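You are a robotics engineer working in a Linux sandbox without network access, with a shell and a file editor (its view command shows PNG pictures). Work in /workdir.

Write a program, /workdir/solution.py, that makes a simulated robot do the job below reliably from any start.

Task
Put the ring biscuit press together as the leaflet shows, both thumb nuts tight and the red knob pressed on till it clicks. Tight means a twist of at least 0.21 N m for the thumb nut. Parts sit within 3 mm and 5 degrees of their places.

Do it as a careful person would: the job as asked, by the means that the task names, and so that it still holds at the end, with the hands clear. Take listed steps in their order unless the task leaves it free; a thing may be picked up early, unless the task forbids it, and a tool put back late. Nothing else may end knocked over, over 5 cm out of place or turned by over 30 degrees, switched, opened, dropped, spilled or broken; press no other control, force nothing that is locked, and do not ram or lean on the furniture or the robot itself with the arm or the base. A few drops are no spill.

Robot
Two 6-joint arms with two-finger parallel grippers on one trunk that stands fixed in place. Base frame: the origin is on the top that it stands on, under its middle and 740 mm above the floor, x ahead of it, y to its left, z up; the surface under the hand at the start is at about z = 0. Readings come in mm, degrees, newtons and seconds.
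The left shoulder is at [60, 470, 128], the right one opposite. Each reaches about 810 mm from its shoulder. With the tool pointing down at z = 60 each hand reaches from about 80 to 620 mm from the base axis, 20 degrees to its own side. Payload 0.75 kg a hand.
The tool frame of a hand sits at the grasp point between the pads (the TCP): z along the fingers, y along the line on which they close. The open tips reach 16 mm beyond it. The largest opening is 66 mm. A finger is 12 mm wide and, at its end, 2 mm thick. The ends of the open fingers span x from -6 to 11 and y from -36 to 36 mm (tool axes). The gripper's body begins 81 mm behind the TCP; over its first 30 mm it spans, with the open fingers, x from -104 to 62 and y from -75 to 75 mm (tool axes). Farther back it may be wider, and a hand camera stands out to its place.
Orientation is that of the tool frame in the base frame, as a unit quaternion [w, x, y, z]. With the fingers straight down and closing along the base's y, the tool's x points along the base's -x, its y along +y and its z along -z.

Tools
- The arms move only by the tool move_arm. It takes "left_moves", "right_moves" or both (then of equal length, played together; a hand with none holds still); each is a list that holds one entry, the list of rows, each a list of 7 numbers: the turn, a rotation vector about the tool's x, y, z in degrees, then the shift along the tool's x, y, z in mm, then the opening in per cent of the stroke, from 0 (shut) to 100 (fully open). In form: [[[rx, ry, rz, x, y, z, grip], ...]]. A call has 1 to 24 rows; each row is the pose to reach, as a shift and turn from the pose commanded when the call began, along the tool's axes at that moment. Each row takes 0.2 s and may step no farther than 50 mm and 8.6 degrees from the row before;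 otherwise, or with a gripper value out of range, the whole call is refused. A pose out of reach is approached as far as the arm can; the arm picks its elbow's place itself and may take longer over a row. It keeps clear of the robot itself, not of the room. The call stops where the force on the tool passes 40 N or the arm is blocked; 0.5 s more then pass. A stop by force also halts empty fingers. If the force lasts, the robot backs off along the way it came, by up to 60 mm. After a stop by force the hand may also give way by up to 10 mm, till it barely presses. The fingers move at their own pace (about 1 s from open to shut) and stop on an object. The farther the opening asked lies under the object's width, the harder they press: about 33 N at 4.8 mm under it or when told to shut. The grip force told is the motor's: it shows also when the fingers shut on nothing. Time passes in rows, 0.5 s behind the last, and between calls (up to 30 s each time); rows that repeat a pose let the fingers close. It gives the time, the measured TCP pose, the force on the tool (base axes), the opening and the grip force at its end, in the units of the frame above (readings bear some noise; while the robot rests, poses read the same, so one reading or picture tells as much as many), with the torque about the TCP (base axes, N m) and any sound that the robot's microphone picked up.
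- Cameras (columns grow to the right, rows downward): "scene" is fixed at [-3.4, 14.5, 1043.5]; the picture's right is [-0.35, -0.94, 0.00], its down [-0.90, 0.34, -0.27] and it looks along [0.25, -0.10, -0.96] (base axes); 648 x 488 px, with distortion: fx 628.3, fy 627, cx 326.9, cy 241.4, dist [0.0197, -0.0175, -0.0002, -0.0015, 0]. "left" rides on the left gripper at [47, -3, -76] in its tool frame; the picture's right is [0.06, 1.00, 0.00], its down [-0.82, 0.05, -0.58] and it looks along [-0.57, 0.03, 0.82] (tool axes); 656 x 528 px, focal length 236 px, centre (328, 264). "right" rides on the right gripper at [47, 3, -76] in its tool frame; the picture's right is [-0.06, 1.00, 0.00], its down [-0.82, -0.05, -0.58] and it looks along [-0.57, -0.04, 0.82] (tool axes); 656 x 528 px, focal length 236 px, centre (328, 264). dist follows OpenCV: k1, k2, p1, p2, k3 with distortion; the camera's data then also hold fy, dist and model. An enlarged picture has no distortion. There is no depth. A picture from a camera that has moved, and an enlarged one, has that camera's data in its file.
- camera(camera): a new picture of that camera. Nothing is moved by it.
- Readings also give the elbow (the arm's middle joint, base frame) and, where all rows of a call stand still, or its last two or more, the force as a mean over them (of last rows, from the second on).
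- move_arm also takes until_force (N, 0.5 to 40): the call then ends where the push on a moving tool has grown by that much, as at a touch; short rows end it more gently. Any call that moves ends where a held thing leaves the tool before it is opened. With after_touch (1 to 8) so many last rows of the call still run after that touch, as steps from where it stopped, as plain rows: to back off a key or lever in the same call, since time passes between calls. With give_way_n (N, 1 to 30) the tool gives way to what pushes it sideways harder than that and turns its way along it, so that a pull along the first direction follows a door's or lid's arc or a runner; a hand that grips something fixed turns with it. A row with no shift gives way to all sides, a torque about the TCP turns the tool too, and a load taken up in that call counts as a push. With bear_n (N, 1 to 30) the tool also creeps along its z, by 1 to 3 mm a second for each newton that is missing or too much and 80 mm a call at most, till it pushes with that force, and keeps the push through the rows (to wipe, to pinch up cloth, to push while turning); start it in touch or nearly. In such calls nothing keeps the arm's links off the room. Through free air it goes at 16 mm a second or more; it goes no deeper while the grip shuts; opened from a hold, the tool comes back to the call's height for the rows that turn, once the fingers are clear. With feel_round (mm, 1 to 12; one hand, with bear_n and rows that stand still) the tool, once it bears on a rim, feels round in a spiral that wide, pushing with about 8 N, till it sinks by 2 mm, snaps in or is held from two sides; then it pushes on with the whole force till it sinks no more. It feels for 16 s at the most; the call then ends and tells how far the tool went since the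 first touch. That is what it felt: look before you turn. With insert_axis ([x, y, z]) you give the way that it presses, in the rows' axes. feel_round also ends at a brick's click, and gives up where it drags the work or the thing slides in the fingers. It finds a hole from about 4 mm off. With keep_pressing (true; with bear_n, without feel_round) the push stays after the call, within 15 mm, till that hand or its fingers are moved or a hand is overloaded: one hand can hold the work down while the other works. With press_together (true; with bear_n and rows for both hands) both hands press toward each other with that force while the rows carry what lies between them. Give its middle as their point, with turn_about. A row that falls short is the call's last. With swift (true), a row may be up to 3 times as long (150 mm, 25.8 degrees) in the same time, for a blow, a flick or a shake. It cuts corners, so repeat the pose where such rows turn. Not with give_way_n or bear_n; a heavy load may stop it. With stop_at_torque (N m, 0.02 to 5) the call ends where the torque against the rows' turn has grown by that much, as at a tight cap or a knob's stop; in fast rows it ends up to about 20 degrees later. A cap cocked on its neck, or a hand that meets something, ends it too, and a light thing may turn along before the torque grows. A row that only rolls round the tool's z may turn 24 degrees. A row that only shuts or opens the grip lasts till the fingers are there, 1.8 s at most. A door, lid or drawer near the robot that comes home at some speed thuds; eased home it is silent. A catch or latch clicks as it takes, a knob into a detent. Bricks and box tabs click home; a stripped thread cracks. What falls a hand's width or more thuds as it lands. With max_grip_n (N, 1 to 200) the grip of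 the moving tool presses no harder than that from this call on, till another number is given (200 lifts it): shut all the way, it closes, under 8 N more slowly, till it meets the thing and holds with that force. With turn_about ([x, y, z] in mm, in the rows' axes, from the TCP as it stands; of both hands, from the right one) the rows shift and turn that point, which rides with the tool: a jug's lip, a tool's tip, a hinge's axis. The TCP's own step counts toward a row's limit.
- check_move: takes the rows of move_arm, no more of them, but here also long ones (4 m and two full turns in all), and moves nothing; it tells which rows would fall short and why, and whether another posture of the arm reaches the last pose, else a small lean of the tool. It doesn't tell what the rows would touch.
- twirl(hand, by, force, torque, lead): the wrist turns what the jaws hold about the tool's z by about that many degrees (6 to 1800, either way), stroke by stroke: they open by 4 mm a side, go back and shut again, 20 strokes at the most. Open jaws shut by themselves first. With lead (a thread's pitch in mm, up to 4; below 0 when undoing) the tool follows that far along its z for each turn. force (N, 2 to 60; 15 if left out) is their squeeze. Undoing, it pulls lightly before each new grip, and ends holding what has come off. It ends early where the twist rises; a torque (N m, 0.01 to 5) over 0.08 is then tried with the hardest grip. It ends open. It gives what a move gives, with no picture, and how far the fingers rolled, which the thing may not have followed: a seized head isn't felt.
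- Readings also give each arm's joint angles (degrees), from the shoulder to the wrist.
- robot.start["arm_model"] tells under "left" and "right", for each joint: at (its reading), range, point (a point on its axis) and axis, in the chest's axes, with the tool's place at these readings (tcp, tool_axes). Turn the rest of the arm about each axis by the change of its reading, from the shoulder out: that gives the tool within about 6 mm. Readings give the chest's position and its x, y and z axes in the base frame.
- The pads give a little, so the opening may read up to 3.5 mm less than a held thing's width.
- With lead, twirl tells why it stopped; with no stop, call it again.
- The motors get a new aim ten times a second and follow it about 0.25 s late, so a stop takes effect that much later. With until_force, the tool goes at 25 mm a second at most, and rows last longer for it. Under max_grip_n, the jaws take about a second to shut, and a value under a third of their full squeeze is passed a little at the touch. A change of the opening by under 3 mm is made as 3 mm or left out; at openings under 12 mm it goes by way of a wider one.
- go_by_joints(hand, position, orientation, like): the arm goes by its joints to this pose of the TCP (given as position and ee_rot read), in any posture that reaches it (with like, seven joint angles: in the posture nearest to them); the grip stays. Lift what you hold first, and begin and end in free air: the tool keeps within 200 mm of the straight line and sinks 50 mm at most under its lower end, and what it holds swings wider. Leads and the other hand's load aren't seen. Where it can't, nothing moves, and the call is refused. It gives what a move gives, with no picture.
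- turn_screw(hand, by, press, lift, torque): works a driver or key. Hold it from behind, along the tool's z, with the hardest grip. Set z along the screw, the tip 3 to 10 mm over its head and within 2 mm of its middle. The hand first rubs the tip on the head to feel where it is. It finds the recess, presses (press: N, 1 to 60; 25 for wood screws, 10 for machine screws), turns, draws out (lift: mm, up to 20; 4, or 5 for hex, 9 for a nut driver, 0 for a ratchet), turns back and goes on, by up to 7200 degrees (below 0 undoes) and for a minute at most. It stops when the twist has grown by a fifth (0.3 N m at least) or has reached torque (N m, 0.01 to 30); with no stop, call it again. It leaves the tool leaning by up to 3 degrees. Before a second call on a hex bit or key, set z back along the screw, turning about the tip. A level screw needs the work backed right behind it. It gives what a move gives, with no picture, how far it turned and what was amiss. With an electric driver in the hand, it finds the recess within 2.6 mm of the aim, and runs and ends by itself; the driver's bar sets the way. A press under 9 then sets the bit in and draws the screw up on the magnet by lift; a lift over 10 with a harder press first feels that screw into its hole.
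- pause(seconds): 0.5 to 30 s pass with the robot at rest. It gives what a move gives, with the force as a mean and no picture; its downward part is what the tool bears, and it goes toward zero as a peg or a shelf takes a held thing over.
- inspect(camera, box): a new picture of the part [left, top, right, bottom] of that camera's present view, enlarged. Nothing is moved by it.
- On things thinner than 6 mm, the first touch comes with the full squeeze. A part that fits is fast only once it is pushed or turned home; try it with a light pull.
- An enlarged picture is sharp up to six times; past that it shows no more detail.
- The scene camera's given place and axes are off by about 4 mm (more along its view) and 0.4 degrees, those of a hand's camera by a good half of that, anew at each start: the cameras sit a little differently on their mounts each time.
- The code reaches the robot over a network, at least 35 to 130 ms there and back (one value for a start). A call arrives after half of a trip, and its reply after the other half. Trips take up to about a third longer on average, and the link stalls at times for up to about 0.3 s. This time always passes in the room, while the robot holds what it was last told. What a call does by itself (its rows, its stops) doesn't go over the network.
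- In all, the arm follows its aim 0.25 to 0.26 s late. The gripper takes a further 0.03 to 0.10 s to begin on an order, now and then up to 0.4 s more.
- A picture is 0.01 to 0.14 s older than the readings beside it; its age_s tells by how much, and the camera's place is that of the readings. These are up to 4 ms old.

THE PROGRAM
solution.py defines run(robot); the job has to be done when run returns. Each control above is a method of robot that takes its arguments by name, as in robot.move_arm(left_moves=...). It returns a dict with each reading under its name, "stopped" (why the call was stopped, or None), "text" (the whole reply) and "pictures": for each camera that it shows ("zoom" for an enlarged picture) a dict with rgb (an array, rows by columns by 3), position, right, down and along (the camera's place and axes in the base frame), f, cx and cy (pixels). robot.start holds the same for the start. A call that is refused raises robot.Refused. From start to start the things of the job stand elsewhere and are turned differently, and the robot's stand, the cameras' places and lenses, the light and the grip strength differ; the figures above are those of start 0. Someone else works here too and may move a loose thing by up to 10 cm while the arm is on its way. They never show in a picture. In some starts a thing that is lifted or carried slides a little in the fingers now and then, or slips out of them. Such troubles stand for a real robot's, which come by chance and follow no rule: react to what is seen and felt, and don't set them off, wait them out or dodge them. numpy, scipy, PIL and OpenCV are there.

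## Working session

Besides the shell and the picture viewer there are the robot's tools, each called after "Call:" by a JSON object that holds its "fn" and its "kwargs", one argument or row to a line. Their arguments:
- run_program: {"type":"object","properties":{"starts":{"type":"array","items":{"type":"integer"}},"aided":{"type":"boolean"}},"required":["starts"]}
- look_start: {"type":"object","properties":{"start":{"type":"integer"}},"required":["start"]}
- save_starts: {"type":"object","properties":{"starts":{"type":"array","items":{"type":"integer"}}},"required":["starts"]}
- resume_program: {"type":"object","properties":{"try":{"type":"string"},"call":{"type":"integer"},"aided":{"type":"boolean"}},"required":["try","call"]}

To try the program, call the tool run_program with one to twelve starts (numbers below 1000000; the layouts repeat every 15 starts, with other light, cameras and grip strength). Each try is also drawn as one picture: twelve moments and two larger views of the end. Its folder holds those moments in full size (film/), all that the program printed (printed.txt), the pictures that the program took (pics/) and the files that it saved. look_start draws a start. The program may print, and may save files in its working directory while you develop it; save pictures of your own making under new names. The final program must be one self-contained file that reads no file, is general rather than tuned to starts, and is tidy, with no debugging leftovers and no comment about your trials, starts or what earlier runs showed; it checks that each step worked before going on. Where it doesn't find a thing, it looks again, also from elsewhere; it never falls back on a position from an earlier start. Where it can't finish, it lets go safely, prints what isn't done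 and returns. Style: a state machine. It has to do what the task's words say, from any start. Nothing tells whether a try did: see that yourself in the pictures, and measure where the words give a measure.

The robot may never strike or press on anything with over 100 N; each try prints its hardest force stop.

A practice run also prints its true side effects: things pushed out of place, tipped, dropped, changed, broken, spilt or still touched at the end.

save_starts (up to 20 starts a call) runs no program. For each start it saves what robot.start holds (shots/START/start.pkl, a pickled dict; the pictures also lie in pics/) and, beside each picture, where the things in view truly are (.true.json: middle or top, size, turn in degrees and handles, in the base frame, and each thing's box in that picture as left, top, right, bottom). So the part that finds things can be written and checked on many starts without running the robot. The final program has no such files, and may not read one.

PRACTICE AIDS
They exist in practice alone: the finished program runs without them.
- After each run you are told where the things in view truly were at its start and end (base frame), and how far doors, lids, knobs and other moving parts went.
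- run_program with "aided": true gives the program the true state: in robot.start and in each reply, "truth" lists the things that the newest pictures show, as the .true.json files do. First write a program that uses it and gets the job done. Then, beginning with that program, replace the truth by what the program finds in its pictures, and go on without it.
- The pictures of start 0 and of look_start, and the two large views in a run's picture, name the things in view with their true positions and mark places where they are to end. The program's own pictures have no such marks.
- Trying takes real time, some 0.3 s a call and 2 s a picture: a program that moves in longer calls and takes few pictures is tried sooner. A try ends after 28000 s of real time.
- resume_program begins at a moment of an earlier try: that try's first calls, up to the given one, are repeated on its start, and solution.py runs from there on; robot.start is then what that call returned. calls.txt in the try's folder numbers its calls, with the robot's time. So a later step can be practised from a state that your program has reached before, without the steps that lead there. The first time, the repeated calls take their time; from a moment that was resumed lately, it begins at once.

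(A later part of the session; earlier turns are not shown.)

```bash
cd /workdir && cat src/h_plan.py
```

```text
# ---------------------------------------------------------------- what is in the way

ROOM_SIDE = 568.0


def arm_balls(shoulder, tools, width, held=None):
    """Centres (for each pose), radii and wanted margins of the balls that fill an arm and what it holds."""
    hand = np.vstack([finger_balls(width), palm_balls(width)] + ([] if held is None else [filling(held)]))
    joints = chain(shoulder, joints_for(shoulder, tools))[1]
    shares = np.linspace(0.25, 1, 6)[:, None]
    links = [joints[:, i, None] + (joints[:, i + 1, None] - joints[:, i, None]) * shares for i in (1, 2)]
    radii = np.concatenate([hand[:, 3], [42] * 5 + [52] + [38] * 6])
    margins = np.concatenate([np.interp(hand[:, 2], [-70, 10], [8, 1.0]), [12] * 12])
    return np.concatenate([tools(hand[:, :3])] + links, 1), radii, margins


def filling(body):
    """Balls that roughly fill a body."""
    balls = []
    for solid in body.shape.solids:
        half = np.array([*np.broadcast_to(solid.size, 2), (solid.high - solid.low) / 2])
        radius = max(half.min(), 4.0)
        steps = [np.linspace(-h, h, int(2 * h / radius / 1.5) + 1 + (h > 0)) for h in np.maximum(half - radius, 0)]
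        grid = np.stack(np.meshgrid(*steps), -1).reshape(-1, 3)
        if solid.round:
            grid[:, :2] *= np.minimum(1, max(half[0] - radius, 0) / (norm(grid[:, :2]) + 1e-6))[:, None]
        centres = body.pose(grid + [*solid.centre, solid.low + half[2]])
        balls.append(np.column_stack([centres, np.full(len(grid), radius)]))
    return np.vstack(balls)


class World:
    """The stand, the parts in place on it, the loose parts and the other things on the table."""

    def __init__(self):
        post = Shape().turned([(0, 0), (48, 0), (48, 50), (34, 50), (34, 125), (0, 125)])
        boom = Shape().turned([(0, 0), (28, 0), (28, 550), (0, 550)])
        foot = Shape().turned([(0, 0), (105, 0), (105, 25), (70, 25), (70, 70), (0, 70)])
        self.robot = [Body('post', Pose(), post), Body('boom', Pose(about(Y, -20), 100 * Z), boom),
                      *[Body('foot', Pose(p=flat(p)), foot) for p in SHOULDERS.values()]]
        self.stand, self.placed, self.loose, self.others = None, {}, [], []

    @property
    def press(self):
        return [self.stand, *self.placed.values()] if self.stand else []

    @property
    def bodies(self):
        return self.press + self.loose + self.others

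    def distances(self, centres, skip=(), balls=None):
        """How far each point is from the table, the walls, the things and, if given, a set of balls."""
        found = np.minimum(centres[..., 2], ROOM_SIDE - np.abs(centres[..., 1]))
        for body in self.bodies + self.robot:
            near = norm(centres - body.middle) < body.radius + 80
            if near.any() and not any(body is other for other in skip):
                found[near] = np.minimum(found[near], body.distance(centres[near]))
        return found if balls is None else np.minimum(found, ball_distances(centres, balls))

    def slack(self, arm, tools, width, skip=(), balls=None, held=None):
        """For each pose the least clearance of the arm, as a share of the margin that is wanted."""
        centres, radii, margins = arm_balls(arm.shoulder, tools, width, held)
        return ((self.distances(centres, skip, balls) - radii) / margins).min(1)

    def ground(self, x, y):
        """The height of the table, a board or the stand's base at each place."""
        heights = np.zeros(TABLE_HIGH[::-1] - TABLE_LOW[::-1], np.float32)
        for body in [body for body in self.others if body.kind == 'board'] + self.press[:1]:
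            base = body.shape.solids[0]
            outline = body.pose(np.array([(1, 1, 0), (1, -1, 0), (-1, -1, 0), (-1, 1, 0)]) * [*base.size - 3, 0])
            cv2.fillConvexPoly(heights, np.int32(outline[:, :2] - TABLE_LOW), round(base.high + 0.5))
        return cv2.remap(heights, np.float32(x - TABLE_LOW[0]), np.float32(y - TABLE_LOW[1]), cv2.INTER_NEAREST)

    def free_spots(self, skip=()):
        """Bare places on the table, with the room that each has."""
        spots = np.array([(x, y, 4.0) for x in range(110, 470, 20) for y in range(-380, 381, 20)])
        room = np.min([body.distance(spots) for body in self.bodies + self.robot
                       if not any(body is other for other in skip)], 0)
        return flat(spots), room


def ball_distances(points, balls):
    centres, radii = balls
    squares = np.sum(points ** 2, -1)[..., None] - 2 * points @ centres.T + np.sum(centres ** 2, -1)
    return (np.sqrt(np.maximum(squares, 0)) - radii).min(-1)


def space_of(arm, tools=None):
    """The balls of an arm where it is, or at poses that it is to take, grown for safety."""
    centres, radii, _ = arm_balls(arm.shoulder, Pose.join([arm.pose if tools is None else tools]), OPEN)
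    wanted = np.flatnonzero((radii > 8) | (np.arange(len(radii)) < 8))
    return centres[:, wanted].reshape(-1, 3), np.tile(radii[wanted] + 10, len(centres))


def posture_cost(arm, tools):
    """How awkward each pose is for the arm; infinite where it is out of reach."""
    q = joints_for(arm.shoulder, tools) - arm.model.state[:6]
    cost = (np.maximum(55 - q[..., 2], 0) / 20) ** 2 + (np.maximum(q[..., 2] - 145, 0) / 25) ** 2
    cost += (np.maximum(35 - q[..., 4], 0) / 20) ** 2 + (np.maximum(q[..., 4] - 105, 0) / 15) ** 2
    cost += (q[..., 3] / 110) ** 2 + (q[..., 5] / 150) ** 4
    return np.where(np.all((q > JOINT_LOW) & (q < JOINT_HIGH), -1), cost, np.inf)


def crowding(slack):
    return np.where(slack > 0.3, 1.5 * np.maximum(2 - slack, 0) ** 2, np.inf)


def cheapest(costs, extra, limit=np.inf, tries=40):
    """The index and total of the least cost, where extra(index) adds a part that is slow to work out."""
    best, least = None, limit
    for index in np.argsort(costs)[:tries]:
        if costs[index] >= least:
            break
        total = costs[index] + extra(index)
        if total < least:
            best, least = index, total
    return best, (np.inf if best is None else least)


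# ---------------------------------------------------------------- routes

def by_joints(arm, start, end):
    first, last = joints_for(arm.shoulder, start), joints_for(arm.shoulder, end)
    shares = np.linspace(0, 1, int(np.abs(last - first).max() / 1.5) + 2)
    return chain(arm.shoulder, first + np.outer(shares, last - first))[0]


def route(world, arm, goal, skip=(), margin=14.0):
    """A clear path to a pose: straight out of the start, by the joints, and straight into the goal."""
    start, other = arm.pose, space_of(arm.rig.other(arm))
    width = max(arm.width, arm.opening)

    def survey(tools):
        centres, radii, _ = arm_balls(arm.shoulder, tools, width, arm.held)
        return centres, world.distances(centres, skip, other) - radii

    end_centres, end_room = survey(Pose.join([start, goal]))

    def clear(path):
        q = joints_for(arm.shoulder, path)
        low, high = np.minimum(JOINT_LOW, q[[0, -1]].min(0)) - 4, np.maximum(JOINT_HIGH, q[[0, -1]].max(0)) + 4
        if np.any((q < low) | (q > high)) or np.abs(np.diff(q, axis=0)).max() > 20:
            return False
        centres, room = survey(path[::2])
        wanted = (end_room[:, None] - 1.5 + 0.12 * norm(centres - end_centres[:, None])).min(0)
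        return np.all(room >= np.minimum(wanted, margin))

    def exits(pose):
        back = unit(flat(-pose.axis) + 1e-3 * flat(arm.shoulder - pose.p))
        shifts = [0 * Z, 40 * Z, 90 * Z, 160 * Z, -60 * pose.axis, -130 * pose.axis, 70 * back, 130 * back + 30 * Z]
        ends = [pose.shifted(shift) for shift in shifts]
        return [end for end in ends if np.isfinite(posture_cost(arm, end)) and clear(straight(pose, end))] or [pose]

    def length(*poses):
        return sum(norm(a.p - b.p) for a, b in zip(poses, poses[1:]))

    pairs = sorted(((a, b) for a in exits(start) for b in exits(goal)), key=lambda pair: length(start, *pair, goal))
    random = np.random.default_rng(0)
    trials = [[a, b] for a, b in pairs]
    for k in range(240):
        a, b = pairs[random.integers(len(pairs))]
        middle = (joints_for(arm.shoulder, a) + joints_for(arm.shoulder, b)) / 2
        middle += [0, -12, 0, 0, 0, 0] + random.normal(size=6) * np.array([8, 8, 10, 15, 15, 20]) * (1 + k / 100)
        trials.append([a, chain(arm.shoulder, np.clip(middle, JOINT_LOW, JOINT_HIGH))[0], b])
    for stops in trials:
        legs = [by_joints(arm, a, b) for a, b in zip(stops, stops[1:])]
        if all(clear(leg) for leg in legs):
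            return Pose.join([straight(start, stops[0]), *legs, straight(stops[-1], goal)])
    raise Trouble('no clear way for the %s arm' % arm.side)


# ---------------------------------------------------------------- grips

APPROACH, HOVER = 50.0, 9.0
TURNS = np.arange(0, 360, 15.0)


def holds_of(name):
    """Ways to hold a part: the tool's pose in the part's frame, its lean from the part's axis, and a cost."""
    kind = KINDS[name]
    leans = np.arange(-45, 46, 7.5) if kind.plate else np.arange(-172.5, 180, 7.5)
    for rank, place in enumerate(kind.holds):
        for lean in leans:
            R = tool_rotation(0, lean)
            if kind.plate:
                point = [place, 0, 1.6 + (finger_balls(0)[:8, :3] - PAD).dot(-R[2]).max() + 1.5]
                cost = (place / 14) ** 2 + (lean / 40) ** 2
            else:
                point, cost = [0, 0, place], 0.4 * rank + ((abs(lean) - 33) / 45) ** 2
            yield Pose(R, point - R @ PAD), lean, cost


def spun(body):
    """The poses in which a part looks the same as it does now."""
    kind, pose = KINDS[body.kind], body.pose
    if not kind.plate:
        pose = Pose(about(Z, heading(pose.axis)) @ about(Y, angle(pose.axis, Z)), pose.p)
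    poses = [pose]
    if kind.reversible:
        poses.append(pose @ Pose().turned(about(Y, 180), body.centre))
    return Pose.join([each @ Pose(about(Z, TURNS[::12] if kind.plate else TURNS)) for each in poses])


class Goal:
    """Poses, with their costs, in which a part may be let go, and how far above them it comes in."""

    def __init__(self, poses, costs, rise, lean=(-180, 180), fall=0.0):
        self.poses, self.costs, self.lean, self.fall = poses, np.broadcast_to(costs, len(poses)), lean, fall
        self.heights = np.linspace(0, rise, int(rise / (5 if fall else 20)) + 2)


class Grip:
    """A plan: the tool's pose at the pick, the part's pose in the tool, and where the part goes."""

    def __init__(self, arm, pick, in_hand, target, fall, cost):
        self.arm, self.pick, self.in_hand, self.target, self.fall, self.cost = arm, pick, in_hand, target, fall, cost


def gape(name, spare):
    return min(KINDS[name].width + spare, OPEN)


def way_in(tools, goal):
    """How far back along the fingers the hand comes in from outside the posts."""
    under = np.maximum(POST_TOP - tools.p[..., 2] - goal.heights[-1], 0)
    return np.minimum(under, 45 / (norm(flat(tools.axis)) + 0.01))


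def put_costs(arm, goal, hold):
    tools = goal.poses @ hold
    tops = tools.shifted(Z * goal.heights[-1])
    passed = Pose.join([tools, tops, tops.shifted(-way_in(tools, goal)[:, None] * tools.axis)])
    return goal.costs + posture_cost(arm, passed).reshape(3, -1).mean(0)


def put_crowding(world, arm, part, goal, target, hold):
    """The cost of what is near the hand as it brings a part, lets go and leaves; and how far the part has to fall."""
    width, tool = gape(part.kind, 8), target @ hold
    costs = crowding(world.slack(arm, tool.shifted(np.outer(goal.heights, Z)), width, [part]))
    totals = np.maximum.accumulate(costs[::-1])[::-1] + goal.heights / 10
    totals[goal.heights > goal.fall] = np.inf
    lowest = np.argmin(totals)
    if not goal.fall and np.isfinite(totals[lowest]):
        backs = tool.shifted(np.outer(np.linspace(15, max(way_in(tool, goal), 45), 5), -tool.axis))
        leaving = world.slack(arm, backs, width, [part])
        coming = world.slack(arm, backs.shifted(Z * goal.heights[-1]), width, [part], held=part.at(hold.inv()))
        totals[lowest] += crowding(np.minimum(leaving, coming)).max() / 2
    return totals[lowest], goal.heights[lowest]


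def plan_grip(world, arms, part, goal, shunned=()):
    """The best way for one of the arms to take a part and bring it to a goal, or None."""
    kind, poses, options = KINDS[part.kind], spun(part), []
    bare, palm, fingers = part.at(Pose()), palm_balls(kind.width), finger_balls(kind.width + 3)
    arms = [arm for arm in arms if norm(part.middle - arm.shoulder) < 760]
    for hold, lean, cost in holds_of(part.kind):
        if not goal.lean[0] <= lean <= goal.lean[1] or np.min(bare.distance(hold(palm[:, :3])) - palm[:, 3]) < 5 \
                or np.min(bare.distance(hold(fingers[:, :3])) - fingers[:, 3]) < 0:
            continue
        picks = poses @ hold
        for arm in arms:
            passed = Pose.join([picks.shifted(shift) for shift in (0 * Z, -APPROACH * picks.axis, APPROACH * Z)])
            pick_costs = posture_cost(arm, passed).reshape(3, -1).mean(0) + 3 * picks.R[:, 2, 1] ** 2
            pick_costs += max(-np.sign(arm.shoulder[1]) * part.middle[1], 0) / 40
            pick_costs[picks.axis[:, 2] > -0.2] = np.inf
            for failed in shunned:
                pick_costs += 3 * (picks.gap(failed)[1] < 25)
            if np.isfinite(pick_costs.min()):
                puts = put_costs(arm, goal, hold)
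                options.append((cost + pick_costs.min() + puts.min(), cost, arm, hold, pick_costs, puts))
    best = None
    for floor, cost, arm, hold, pick_costs, puts in sorted(options, key=lambda option: option[0]):
        limit = best.cost if best else np.inf
        if floor >= limit:
            break

        def near_pick(i):
            tool = poses[i] @ hold
            shifts = np.vstack([np.outer([0, 15, 30, APPROACH], -tool.axis), np.outer([20, APPROACH], Z)])
            return crowding(world.slack(arm, tool.shifted(shifts), gape(part.kind, 20), [part])).max()

        def near_put(j):
            return put_crowding(world, arm, part, goal, goal.poses[j], hold)

        i, picking = cheapest(pick_costs, near_pick, limit - cost - puts.min())
        if i is None:
            continue
        j, putting = cheapest(puts, lambda j: near_put(j)[0], limit - cost - picking)
        if j is not None:
            best = Grip(arm, poses[i] @ hold, hold.inv(), goal.poses[j], near_put(j)[1], cost + picking + putting)
    return best


def plan_look(world, arm, point, distance, cost_of, balls=None, skip=()):
    """A pose from which the hand's camera sees a point beside the fingers; cost_of rates the lines of sight."""
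    sight = about(Y, -13) @ Z
    turns, tilts, spans = [part.ravel() for part in np.meshgrid(TURNS, np.arange(-15, 76, 10.0), [1, 1.25])]
    R = tool_rotation(turns, tilts)
    tools = Pose(R, point - apply(R, arm.mount.p + np.outer(spans * distance, sight)))
    costs = posture_cost(arm, tools) + cost_of(R @ sight) + 2 * (spans - 1) + norm(tools.p - arm.pose.p) / 600

    def near(i):
        return crowding(world.slack(arm, tools[i:i + 1], OPEN, skip, balls) / 2.5)[0] \
            + 20 * (world.distances(tools[i](PAD[None]), skip)[0] < 35)

    index, _ = cheapest(costs, near, tries=200)
    if index is None:
        raise Trouble('no place to look from')
    return tools[index]
```

```bash
cd /workdir && cat src/x_job.py src/y_dev.py exp/aided.py exp/trace.py exp/det.py exp/short.py exp/sv.py exp/off.py
```

```text
# ---------------------------------------------------------------- the job

RECEIVERS = {'cup': 'yoke', 'die': 'cup', 'barrel': 'cup', 'plunger': 'barrel', 'bridge': 'plunger',
             'knob': 'plunger'}
SEEN = 0.35


class Job:
    """The state machine. Each state is a method that returns the next one."""

    def __init__(self, robot):
        self.rig, self.world = Rig(robot), World()
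        self.step = self.part = self.grip = self.arm = self.target = None
        self.to_seat, self.shunned, self.troubles = False, [], 0

    def run(self):
        state = self.survey
        while state:
            try:
                state = state()
            except Trouble as trouble:
                print('Trouble: %s' % trouble)
                state = None

    # ------------------------------------------------------------ helpers

    def go(self, arm, pose, skip=(), pace=32.0):
        stopped = arm.travel(route(self.world, arm, pose, skip), pace)
        if stopped:
            raise Trouble('the %s arm stopped on its way: %s' % (arm.side, stopped))

    def seat(self, step):
        name, side = step
        return self.world.stand.pose @ Pose(p=(side * POST_X, 0, KINDS[name].seat))

    def anchor(self, arm, view, others=()):
        """Learn from the press in a picture where the hand's camera truly was."""
        press = self.world.press
        fit = locate([view], press, [*others, *self.world.loose], arm.model.expected(arm.q, press[0].middle))
        if fit.score < SEEN or fit.count < 60:
            return False
        arm.model.learn(arm.q, fit)
        view.camera, view.screens = self.rig.camera(arm), self.rig.screens(arm)
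        return True

    def watch_from(self, arm, worker, point, poses):
        """Bring the idle hand to where it sees a point from the side of the working hand, out of its way."""
        busy = space_of(worker, Pose.join([worker.pose, *poses]))
        ahead = unit(flat(poses[-1].axis) + 0.3 * flat(-poses[-1].R[:, 0]))

        def cost_of(sights):
            return 4 * (unit(flat(sights)) @ ahead) ** 2 + ((angle(sights, -Z) - 65) / 20) ** 2

        camera = self.rig.camera(arm)
        seen = camera.local(point)
        if cost_of(point - camera.p) > 1.5 or not -0.9 < seen[1] / seen[2] < -0.2 or abs(seen[0] / seen[2]) > 0.6 \
                or not 0 < seen[2] < 400 or self.world.slack(arm, Pose.join([arm.pose]), OPEN, balls=busy)[0] < 2:
            self.go(arm, plan_look(self.world, arm, point, 270, cost_of, busy))

    # ------------------------------------------------------------ states

    def choose(self):
        """Plan the next pick: the leaflet's next part, or first what lies in its way."""
        world, arms = self.world, self.rig.arms
        self.step = next((step for step in LEAFLET_ORDER if step not in world.placed), None)
        if self.step is None:
            return None
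        name, seat = self.step[0], self.seat(self.step)
        kind = KINDS[name]
        part = min((body for body in world.loose if body.kind == name), key=lambda body: norm(body.middle - seat.p))
        poses = seat @ Pose(about(Z, TURNS[::12] if kind.plate else TURNS))
        goal = Goal(poses, 0.0, kind.gates[0] + HOVER, kind.lean, 70.0 if name == 'yoke' else 0.0)
        self.grip = plan_grip(world, arms, part, goal, self.shunned)
        if not self.grip:
            raise Trouble('no way to take the %s' % name)
        self.part, self.arm, self.to_seat = part, self.grip.arm, True
        return self.reach

    def reach(self):
        """Bring the open hand before the part and look at it from there."""
        arm, grip, part = self.arm, self.grip, self.part
        put = grip.target @ grip.in_hand.inv()
        entry = put.shifted(Z * KINDS[part.kind].gates[0])
        before = grip.pick.shifted(-APPROACH * grip.pick.axis)
        self.watch_from(self.rig.other(arm), arm, (entry @ grip.in_hand).p, [before, put, entry])
        arm.opening = gape(part.kind, 20)
        self.go(arm, before)
        view = self.rig.snap(arm, corners(part), 15)
        others = [body for body in self.world.bodies if body is not part]
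        fit = locate([view], [part], others, within((7, 7, 3), 4))
        if fit.score < SEEN:
            raise Trouble('the %s is not where it was' % part.kind)
        part.pose, grip.pick = fit.motion @ part.pose, fit.motion @ grip.pick
        return self.grasp

    def grasp(self):
        arm, grip, part = self.arm, self.grip, self.part
        arm.settle(grip.pick.shifted(-25 * grip.pick.axis), tries=1)
        arm.line(grip.pick.shifted(-3 * grip.pick.axis), pace=9)
        arm.line(grip.pick)
        arm.grip(0)
        if not -4.5 < arm.width - KINDS[part.kind].width < 2:
            raise Trouble('the fingers did not close on the %s' % part.kind)
        in_hand = arm.pose.inv() @ grip.pick @ grip.in_hand
        arm.held = part.at(in_hand.shifted(-Y * (arm.pose.inv() @ grip.pick)(PAD)[1]))
        self.world.loose.remove(part)
        arm.line(arm.pose.shifted(Z * APPROACH))
        return self.check_hold

    def check_hold(self):
        """See how the part sits in the fingers before it is carried."""
        arm = self.arm
        view = self.rig.snap(arm, corners(arm.load), 12)
        fit = locate([view], [arm.load], self.world.bodies, within(2, 5), arm.pose(PAD))
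        if fit.score < SEEN:
            raise Trouble('the %s is not seen in the hand' % self.part.kind)
        arm.held = arm.load.moved(arm.pose.inv() @ fit.motion)
        return self.carry

    def tool_for(self, height, offset=0 * Z):
        """The tool's pose that holds the part at a height over its target."""
        return self.target.shifted(Z * height + offset) @ self.arm.held.pose.inv()

    def carry(self):
        self.target, self.gates, self.attempts = self.grip.target, list(KINDS[self.part.kind].gates), 0
        self.go(self.arm, self.tool_for(KINDS[self.part.kind].gates[0] + HOVER + 4))
        return self.align

    def align(self):
        """See from both hands how the part sits in the fingers and where its way in lies."""
        arm, watcher, world = self.arm, self.rig.other(self.arm), self.world
        name = self.part.kind
        mouth = self.target.p + Z * self.gates[0]
        tops = world.stand.pose([(-POST_X, 0, 170), (POST_X, 0, 170), (0, 0, 40)])
        views = [self.rig.snap(arm), self.rig.snap(watcher, np.vstack([corners(arm.load), tops, mouth]), 20)]
        views = [view for hand, view in zip((arm, watcher), views) if self.anchor(hand, view, [arm.load])]
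        load = arm.load
        fit = locate(views, [load], world.bodies, within(3, 4), arm.pose(PAD))
        if fit.score < SEEN:
            raise Trouble('the %s is not seen in the hand' % name)
        arm.held = load.moved(arm.pose.inv() @ fit.motion)
        receiver = world.placed.get((RECEIVERS.get(name), 0))
        if receiver:
            others = [body for body in world.bodies if body is not receiver] + [arm.load]
            found = refine(views, [receiver], others, within((0.7, 0.7, 0.3), 0.4), receiver.middle)
            receiver.pose = found.motion @ receiver.pose
        if not KINDS[name].plate:
            self.target = Pose(swing(arm.load.pose.axis, Z) @ arm.load.pose.R, self.target.p)
        return self.insert

    def height(self):
        return self.arm.load.pose.p[2] - self.target.p[2]

    def aside(self, offset):
        """How far the part is from the line along which it goes in."""
        points = [(-POST_X, 0, 0), (POST_X, 0, 0)] if KINDS[self.part.kind].plate else [(0, 0, 0)]
        return norm(flat(self.arm.load.pose(points) - self.target(points) - offset)).max()

    def pass_gate(self, gate, offset):
        arm = self.arm
        for above in (5, 3.5, 2.5, 2, 1.5, 1.5):
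            arm.line(self.tool_for(gate + above, offset))
            if above < 4 and self.aside(offset) < 0.4:
                break
        below = max(gate - 6, -2)
        arm.line(self.tool_for(below, offset), pace=4, free=False)
        for width in (1.2, 2.4)[:self.attempts]:
            if self.height() < max(below, 0) + 2.5:
                break
            circles = level(np.arange(22) * 45.0) * width * np.sin(np.linspace(0.3, np.pi, 22))[:, None] ** 0.5
            arm.follow(self.tool_for(below, offset).shifted(circles), free=False)
        return self.height() < max(below, 0) + 2.5

    def insert(self):
        arm, name = self.arm, self.part.kind
        receiver = self.world.placed.get((RECEIVERS.get(name), 0))
        while self.gates:
            first = receiver and len(self.gates) == len(KINDS[name].gates)
            offset = flat(receiver.pose(Z * receiver.shape.high[2]) - self.target.p) if first else 0 * Z
            if not self.pass_gate(self.gates[0], offset):
                self.attempts += 1
                if self.attempts > 3:
                    raise Trouble('the %s does not go in' % name)
                arm.line(self.tool_for(self.gates[0] + 4, offset))
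                return self.align
            self.gates.pop(0)
        if self.height() > self.grip.fall + 1:
            arm.line(self.tool_for(self.grip.fall - 1.5), pace=8, free=False)
        return self.release

    def release(self):
        arm = self.arm
        self.part = arm.load.at(self.target)
        arm.held = None
        arm.grip(gape(self.part.kind, 8))
        if self.grip.fall or KINDS[self.part.kind].plate:
            away = Z * (POST_TOP + 25 - arm.pose.p[2])
        else:
            away = -45 * arm.pose.axis
        arm.line(arm.pose.shifted(away), pace=15)
        return self.verify

    def verify(self):
        arm, world, part = self.arm, self.world, self.part
        view = self.rig.snap(arm)
        self.anchor(arm, view, [part])
        fit = locate([view], [part], world.bodies, within(1.5, 1.5))
        part.pose = fit.motion @ part.pose
        world.placed[self.step] = part
        return self.choose


# ---------------------------------------------------------------- DEV ONLY
import pickle, time, os, sys, traceback, functools, base64, zlib
np.set_printoptions(precision=2, suppress=True, linewidth=200)
DEV = dict(n=0, calls=0, clock=0.0, t0=time.time(), truth=None, state='')
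NAMES = {'press stand': 'stand', 'catch dish': 'dish', 'wide yoke': 'yoke', 'die cup': 'cup', 'ring die': 'die', 'dough barrel': 'barrel', 'plunger': 'plunger',
         'spacer sleeve': 'sleeve', 'narrow bridge': 'bridge', 'thumb nut': 'nut', 'palm knob': 'knob', 'draining board': 'board', 'peg board': 'board', 'press leaflet': 'leaflet'}
def log(*a):
    with open('log.txt', 'a') as f: print('[%d %.0fs %.0f]' % (DEV['calls'], DEV['clock'], time.time() - DEV['t0']), *a, file=f)
_call = Rig.call
def call(self, name, **kw):
    r = _call(self, name, **kw); DEV['calls'] += 1
    if 'clock' in r: DEV['clock'] = r['clock']
    if r.get('truth'): DEV['truth'] = r['truth']
    if name != 'inspect':
        with open('moves.txt', 'a') as f: print(DEV['calls'], DEV['state'], {k: v for k, v in kw.items() if 'moves' not in k}, [len(v[0]) for k, v in kw.items() if 'moves' in k], r['text'].replace('\n', ' | '), file=f)
        if r['stopped']: log('STOPPED', r['stopped'])
        for k in r:
            if 'sound' in k or 'heard' in k:
                if r[k]: log('SOUND', k, r[k])
    return r
Rig.call = call
_send = Arm.send
def send(self, commands, *a, **kw):
    q0, s0, t0 = self.q.copy(), joints_for(self.shoulder, self.sent), DEV['clock']
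    s = _send(self, commands, *a, **kw)
    with open('ctl.pkl', 'ab') as f: pickle.dump(dict(side=self.side, q0=q0, s0=s0, rows=joints_for(self.shoulder, commands), q=self.q.copy(), F=self.force, T=self.torque, t0=t0, t=DEV['clock'], stopped=s, held=self.held and self.held.kind, state=DEV['state'], kw=kw, lag=self.lag.copy()), f)
    return s
Arm.send = send
_follow = Arm.follow
def follow(self, rows, *a, **kw):
    s = _follow(self, rows, *a, **kw); T = rows[-1]
    log('   move', self.side[0], len(rows), 'to', T(PAD), 'err', self.pose(PAD) - T(PAD), rotvec(self.pose.R @ T.R.T), 'F', self.force, 'w %.1f' % self.width)
    return s
Arm.follow = follow
_snap = Rig.snap
def snap(self, arm, *a, **kw):
    DEV['truth'] = None
    v = _snap(self, arm, *a, **kw); DEV['n'] += 1; v.tag = DEV['n']; v.who = arm.side if arm else 'scene'
    T = DEV['truth']; T = T['things'] if isinstance(T, dict) else T or []
    for t in T: DEV.setdefault('known', {}).setdefault(NAMES.get(t['name']), []).append((DEV['calls'], t))
    return v
Rig.snap = snap
def overlay(view, bodies, others):
    im = (255 * (view.rgb[:, :, ::-1] / 255.) ** 0.75).astype(np.uint8).copy()
    for u in view.outline(bodies, others, step=7)[1]: cv2.circle(im, (int(u[0] * 16), int(u[1] * 16)), 14, (255, 0, 255), -1, cv2.LINE_AA, 4)
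    return im
def bare(v):
    return dict(jpg=cv2.imencode('.png', v.rgb)[1], R=v.camera.R, p=v.camera.p, f=v.f, c=v.centre, screens=[(s.pose.R, s.pose.p, s.shape.hull.points) if isinstance(s, Body) else (s.centres, s.radii) for s in v.screens], tag=v.tag, who=v.who)
_locate = locate
def locate(views, bodies, others=(), *a, **kw):
    f = _locate(views, bodies, others, *a, **kw)
    if not views or not hasattr(views[0], 'tag'): return f
    moved = [b.moved(f.motion) for b in bodies]; c = f.pivot if f.pivot is not None else bodies[0].middle
    name = 'f%03d_%s_%s' % (views[0].tag, DEV['state'], bodies[0].kind)
    log('  fit', name, [v.who for v in views], 'score %.2f n %d' % (f.score, f.count), 'shift', f.motion(c) - c, 'turn', rotvec(f.motion.R), 'sd', None if f.doubt is None else np.sqrt(np.diag(f.doubt)))
    T = [t for n, t in DEV.get('known', {}).get(bodies[0].kind, []) if n > DEV['calls'] - len(views) - 1]
    if T and bodies[0].kind != 'stand':
        t = min(T, key=lambda t: norm(t['centre'] - moved[0].middle)); log('      truth', t['centre'], 'tilt', t['tilt'], 'yaw', t['yaw'], 'mine-truth', moved[0].middle - t['centre'], 'tilt %.1f' % angle(moved[0].pose.axis, Z))
    cv2.imwrite(name + '.jpg', np.hstack([cv2.resize(overlay(v, moved, others), (656, 528)) if v.rgb.shape[0] != 528 else overlay(v, moved, others) for v in views]))
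    pk = lambda B: [(b.kind, b.pose.R, b.pose.p) for b in B if b.kind in SHAPES]
    pickle.dump(dict(views=[bare(v) for v in views], bodies=pk(bodies), others=pk(others), a=a, kw=kw, motion=(f.motion.R, f.motion.p), score=f.score), open(name + '.pkl', 'wb'))
    return f
_learn = ArmModel.learn
def learn(self, q, fit):
    T = fit.motion.inv() @ self.true(q)
    with open('model.pkl', 'ab') as f: pickle.dump((self.shoulder, q, T.R, T.p, fit.pivot, fit.doubt), f)
    _learn(self, q, fit)
ArmModel.learn = learn
def truth_body(t):
    k = NAMES[t['name']]; b = Body(k, Pose()); R = about(Z, t['yaw'] + (90 if k == 'leaflet' else 0))
    if k in ('stand', 'board', 'leaflet'): return b.at(Pose(R, [*t['centre'][:2], 0]))
    return b.at(Pose(R, np.array(t['centre']) - R @ b.centre))
class Saver(pickle.Pickler):
    def persistent_id(self, o):
        if o is DEV.get('robot'): return ('robot',)
        if isinstance(o, type) and o.__name__ in globals() and globals()[o.__name__] is o and o.__name__ != 'Rotation': return ('class', o.__name__)
        if isinstance(o, (Shape, Hull)):
            for k, s in SHAPES.items():
                if o is s: return ('shape', k)
class Loader(pickle.Unpickler):
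    def persistent_load(self, i): return DEV['robot'] if i[0] == 'robot' else globals()[i[1]] if i[0] == 'class' else SHAPES[i[1]]
def traced(name):
    fn = getattr(Job, name)
    @functools.wraps(fn)
    def w(self, *a):
        DEV['state'] = name; log('STATE', name, self.step)
        if name in CHECKPOINTS:
            with open('ck_%03d_%s.pkl' % (DEV['calls'], name), 'wb') as f: Saver(f).dump(self)
        r = fn(self, *a)
        if name == 'choose' and self.grip:
            g = self.grip; put = g.target @ g.in_hand.inv()
            log('  plan', self.part.kind, g.arm.side, 'cost %.1f fall %.0f' % (g.cost, g.fall), 'pad', g.in_hand.local(PAD), 'lean %.0f' % angle(g.in_hand.axis, -Z), 'pick q', joints_for(g.arm.shoulder, g.pick).round(), 'put q', joints_for(g.arm.shoulder, put).round(), 'at', g.target.p)
        if name in ('align', 'check_hold') and self.arm.held: log('  in hand: pad', self.arm.held.pose.local(PAD), 'axis', self.arm.held.pose.axis)
        if name in ('insert',): log('  height %.1f' % self.height())
        if name in ('verify',) and self.step in self.world.placed: log('  placed', self.world.stand.pose.local(self.part.pose.p), 'tilt %.1f' % angle(self.part.pose.axis, Z))
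        return r
    setattr(Job, name, w)
CHECKPOINTS = ('choose', 'carry', 'screw', 'press')
def survey(self):
    w, rig = self.world, self.rig
    T = rig.robot.start['truth']; T = T['things'] if isinstance(T, dict) else T
    for t in T:
        if t['name'] not in NAMES: continue
        b = truth_body(t)
        if b.kind == 'stand': w.stand = b
        elif b.kind in KINDS: w.loose.append(b)
        else: w.others.append(b)
    log([(b.kind, b.middle) for b in w.bodies])
    for arm in rig.arms:
        s = np.sign(arm.shoulder[1]); log('mount', arm.mount.p - arm.told_mount.p)
        self.go(arm, Pose(tool_rotation(-s * 40, 15), [270, s * 270, 290]))
    for arm in rig.arms:
        self.go(arm, plan_look(w, arm, w.stand.middle, 300, lambda sights: ((angle(sights, -Z) - 50) / 20) ** 2, space_of(rig.other(arm))))
        self.anchor(arm, rig.snap(arm, corners(w.stand), 20))
    return self.choose
Job.survey = survey
import inspect as _i
for _n in STATES if 'STATES' in globals() else ('survey', 'choose', 'reach', 'grasp', 'check_hold', 'carry', 'align', 'insert', 'release', 'verify'): traced(_n)
def run(robot):
    DEV['robot'] = robot
    try:
        if 'RESUME' in globals():
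            job = Loader(open(RESUME, 'rb')).load(); DEV['calls'] = int(os.path.basename(RESUME).split('_')[1])
            job.survey = getattr(job, globals().get('RESUME_AT') or os.path.basename(RESUME)[:-4].split('_', 2)[2])
        else: job = Job(robot)
        job.run()
    except Exception:
        log(traceback.format_exc()); print(traceback.format_exc()[-600:])
    log('END cpu %.0f' % time.process_time())
import sys; sys.path.insert(0,'/workdir/exp')
from sv import *
ORDER=['stand','leaflet','board','board','knob','cup','yoke','bridge','dish','plunger','sleeve','sleeve','die','nut','nut','barrel']
name=sys.argv[1]; sel=sys.argv[2:]; ims=[]
for d in DIRS:
    if sel and d[-2:] not in sel: continue
    v=loadview(d,name); T=truth(d); w=World(); t0=time.process_time(); out=[]
    if name!='scene':
        w=pickle.load(open('/tmp/world%s.pkl'%d[-2:],'rb')); w.loose=[]
    for k in ORDER[0 if name=='scene' else 4:]:
        f=find(v,k,w.bodies+w.robot,w.ground if k in KINDS else lambda x,y:0*x)
        vis=[t for t in T.get(k,[]) if not v.hidden(np.array([t['centre']]),w.robot)[0]]
        if f is None: out.append('%s:none%s'%(k,'!!' if vis else '')); continue
        t=min(T.get(k,[]),key=lambda t:norm(t['centre']-f.body.middle),default=None)
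        e=norm((t['centre']-f.body.middle)[:2]) if t else -1; tl=angle(f.body.pose.axis,Z); tt=t.get('tilt',0) if t else 0
        if k in KINDS and KINDS[k].reversible: tl=min(tl,180-tl); tt=min(tt,180-tt)
        ok=e<22 and abs(tl-tt)<15
        if not ok or f.quality<0.5 or sel: out.append('%s%s q%.2f s%.2f c%.2f v%.2f e%.0f t%.0f/%.0f%s'%('' if ok else 'X-',k,f.quality,f.fit.score,f.colour,f.shown,e,tl,tt,'' if vis else ' hid'))
        if f.quality>0.33:
            if k=='stand': w.stand=f.body
            else: (w.loose if k in KINDS else w.others).append(f.body)
    print(d[-2:],'%.0fs'%(time.process_time()-t0),' | '.join(out),flush=True)
    if name=='scene': pickle.dump(w,open('/tmp/world%s.pkl'%d[-2:],'wb'))
    im=v.rgb[:,:,::-1].copy()
    for b in w.bodies:
        for u in v.outline([b],[o for o in w.bodies if o is not b],4)[1]: cv2.circle(im,(int(u[0]),int(u[1])),2,(255,0,255),-1)
    cv2.imwrite('/tmp/det_%s_%s.jpg'%(name,d[-2:]),im)
import sys,re
for l in sys.stdin:
    p=l.strip().split(' | '); h=p[0].split(' ',2); p[0]=h[2]
    print(h[0],h[1],' | '.join(x for x in p if x.startswith('X-') and 'hid' not in x or '!!' in x or (m:=re.search(r' q([\d.]+)',x)) and (float(m[1])<0.48)!=x.startswith('X-') or x.startswith('X-') and float(m[1])>0.33))
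import sys,glob,pickle,os
sys.path.insert(0,'/workdir/exp')
from off import *
DIRS=sorted(glob.glob('/workdir/runs/017_start*')+glob.glob('/workdir/runs/018_start*'))
def loadview(d,name):
    p=pickle.load(open(d+'/'+name+'.pkl','rb'))
    v=View(cv2.imdecode(p['jpg'],1),Pose(p['R'],p['p']),p['f'],p['c'],valid=cv2.imdecode(p['valid'],0))
    v.screens=[Body('finger',Pose(s[0],s[1]),Hull(s[2])) if len(s)==3 else Balls(*s) for s in p['screens']]
    return v
def truth(d): return pickle.load(open(d+'/truth.pkl','rb'))
import sys,pickle,json,glob,time
G=globals()
for f in ['a_geom','b_shapes','c_parts','d_fit','d_search','e_kin','f_model','g_arm','h_plan','i_rig']: exec(open('/workdir/src/'+f+'.py').read(),G)
np.set_printoptions(precision=2,suppress=True,linewidth=170)
from scipy.spatial import cKDTree
def mkview(p): return plain_view(p,camera_pose(p))
def unbare(d):
    v=View(cv2.imdecode(d['jpg'],1),Pose(d['R'],d['p']),d['f'],d['c'],[Body('finger',Pose(s[0],s[1]),Hull(s[2])) if len(s)==3 else Balls(*s) for s in d['screens']]); v.tag=d['tag']; v.who=d['who']; return v
def loadfit(path):
    d=pickle.load(open(path,'rb')); mk=lambda B:[Body(k,Pose(R,p)) for k,R,p in B]
    return [unbare(v) for v in d['views']],mk(d['bodies']),mk(d['others']),Pose(*d['motion']),d
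def draw(view,bodies,others=(),sc=1,gamma=0.7,crop=False):
    im=(255*(view.rgb[:,:,::-1]/255.)**gamma).astype(np.uint8)
    if not bodies: return im
    if crop:
        uv=view.outline(bodies,others)[1]
        if len(uv)==0: return im
        lo=np.maximum(uv.min(0)-12,0).astype(int); hi=(uv.max(0)+12).astype(int); im=im[lo[1]:hi[1],lo[0]:hi[0]]; sc=min(crop/im.shape[1],crop*0.8/im.shape[0])
    else: lo=0
    im=cv2.resize(im,None,fx=sc,fy=sc,interpolation=cv2.INTER_CUBIC)
    P,uv,n=view.outline(bodies,others,step=8/sc)
    for u in (uv-lo+0.5)*sc-0.5: cv2.circle(im,(int(u[0]*16),int(u[1]*16)),13,(255,0,255),-1,cv2.LINE_AA,4)
    return im
def grid(ims,cols,path='/workdir/view/m.png'):
    H=max(i.shape[0] for i in ims);W=max(i.shape[1] for i in ims); rows=(len(ims)+cols-1)//cols
    M=np.zeros((rows*H,cols*W,3),np.uint8)
    for k,i in enumerate(ims): M[k//cols*H:k//cols*H+i.shape[0],k%cols*W:k%cols*W+i.shape[1]]=i
    cv2.imwrite(path,M)
def loadpic(path):
    p=json.load(open(path[:-4]+'.json')); p['rgb']=cv2.imread(path)[:,:,::-1].copy(); return p
def fitdims(obs,make,D,keys,spreads=(3,2,1.5,1,1,1),step=4,doubt=within(5,3)):
    """obs: list of [view, pose, others]; poses free per obs; make(D)->shape"""
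    for spread in spreads:
        H=np.eye(len(keys))*0.3; g=np.zeros(len(keys)); S=make(D); alt=[make({**D,k:D[k]+0.02}) for k in keys]; sc=[]
        for o in obs:
            v,pose,oth=o; b=Body('x',pose,S)
            f=refine([v],[b],oth,doubt,b.middle,spreads=(spread,spread)); b=b.moved(f.motion); o[1]=b.pose; sc.append(f.score)
            P,uv,n=v.outline([b],oth,step); off,cl=v.match(uv,n,spread)
            Jp=v.slopes(P,n,b.middle); Jd=np.zeros((len(P),len(keys)))
            for i,S2 in enumerate(alt):
                P2=v.outline([Body('x',b.pose,S2)],oth,step)[0]
                dd,ix=cKDTree(P2).query(P); Jd[:,i]=np.where(dd<0.1,np.sum((P2[ix]-P)*Jp[:,:3],1)/0.02,0)
            w=cl/(1+(off/(0.6*spread))**2)**2
            A=(Jp.T*w)@Jp+np.linalg.inv(doubt); B=(Jp.T*w)@Jd; Ai=np.linalg.inv(A)
            H+=(Jd.T*w)@Jd-B.T@Ai@B; g+=Jd.T@(w*off)-B.T@Ai@(Jp.T@(w*off))
        dx=np.linalg.solve(H,g)
        for k,x in zip(keys,dx): D[k]+=float(np.clip(1.3*x,-1.5,1.5))
    print({k:(round(D[k],2),round(float(s),2)) for k,s in zip(keys,np.sqrt(np.diag(np.linalg.inv(H))))},'scores',np.array(sc))
```

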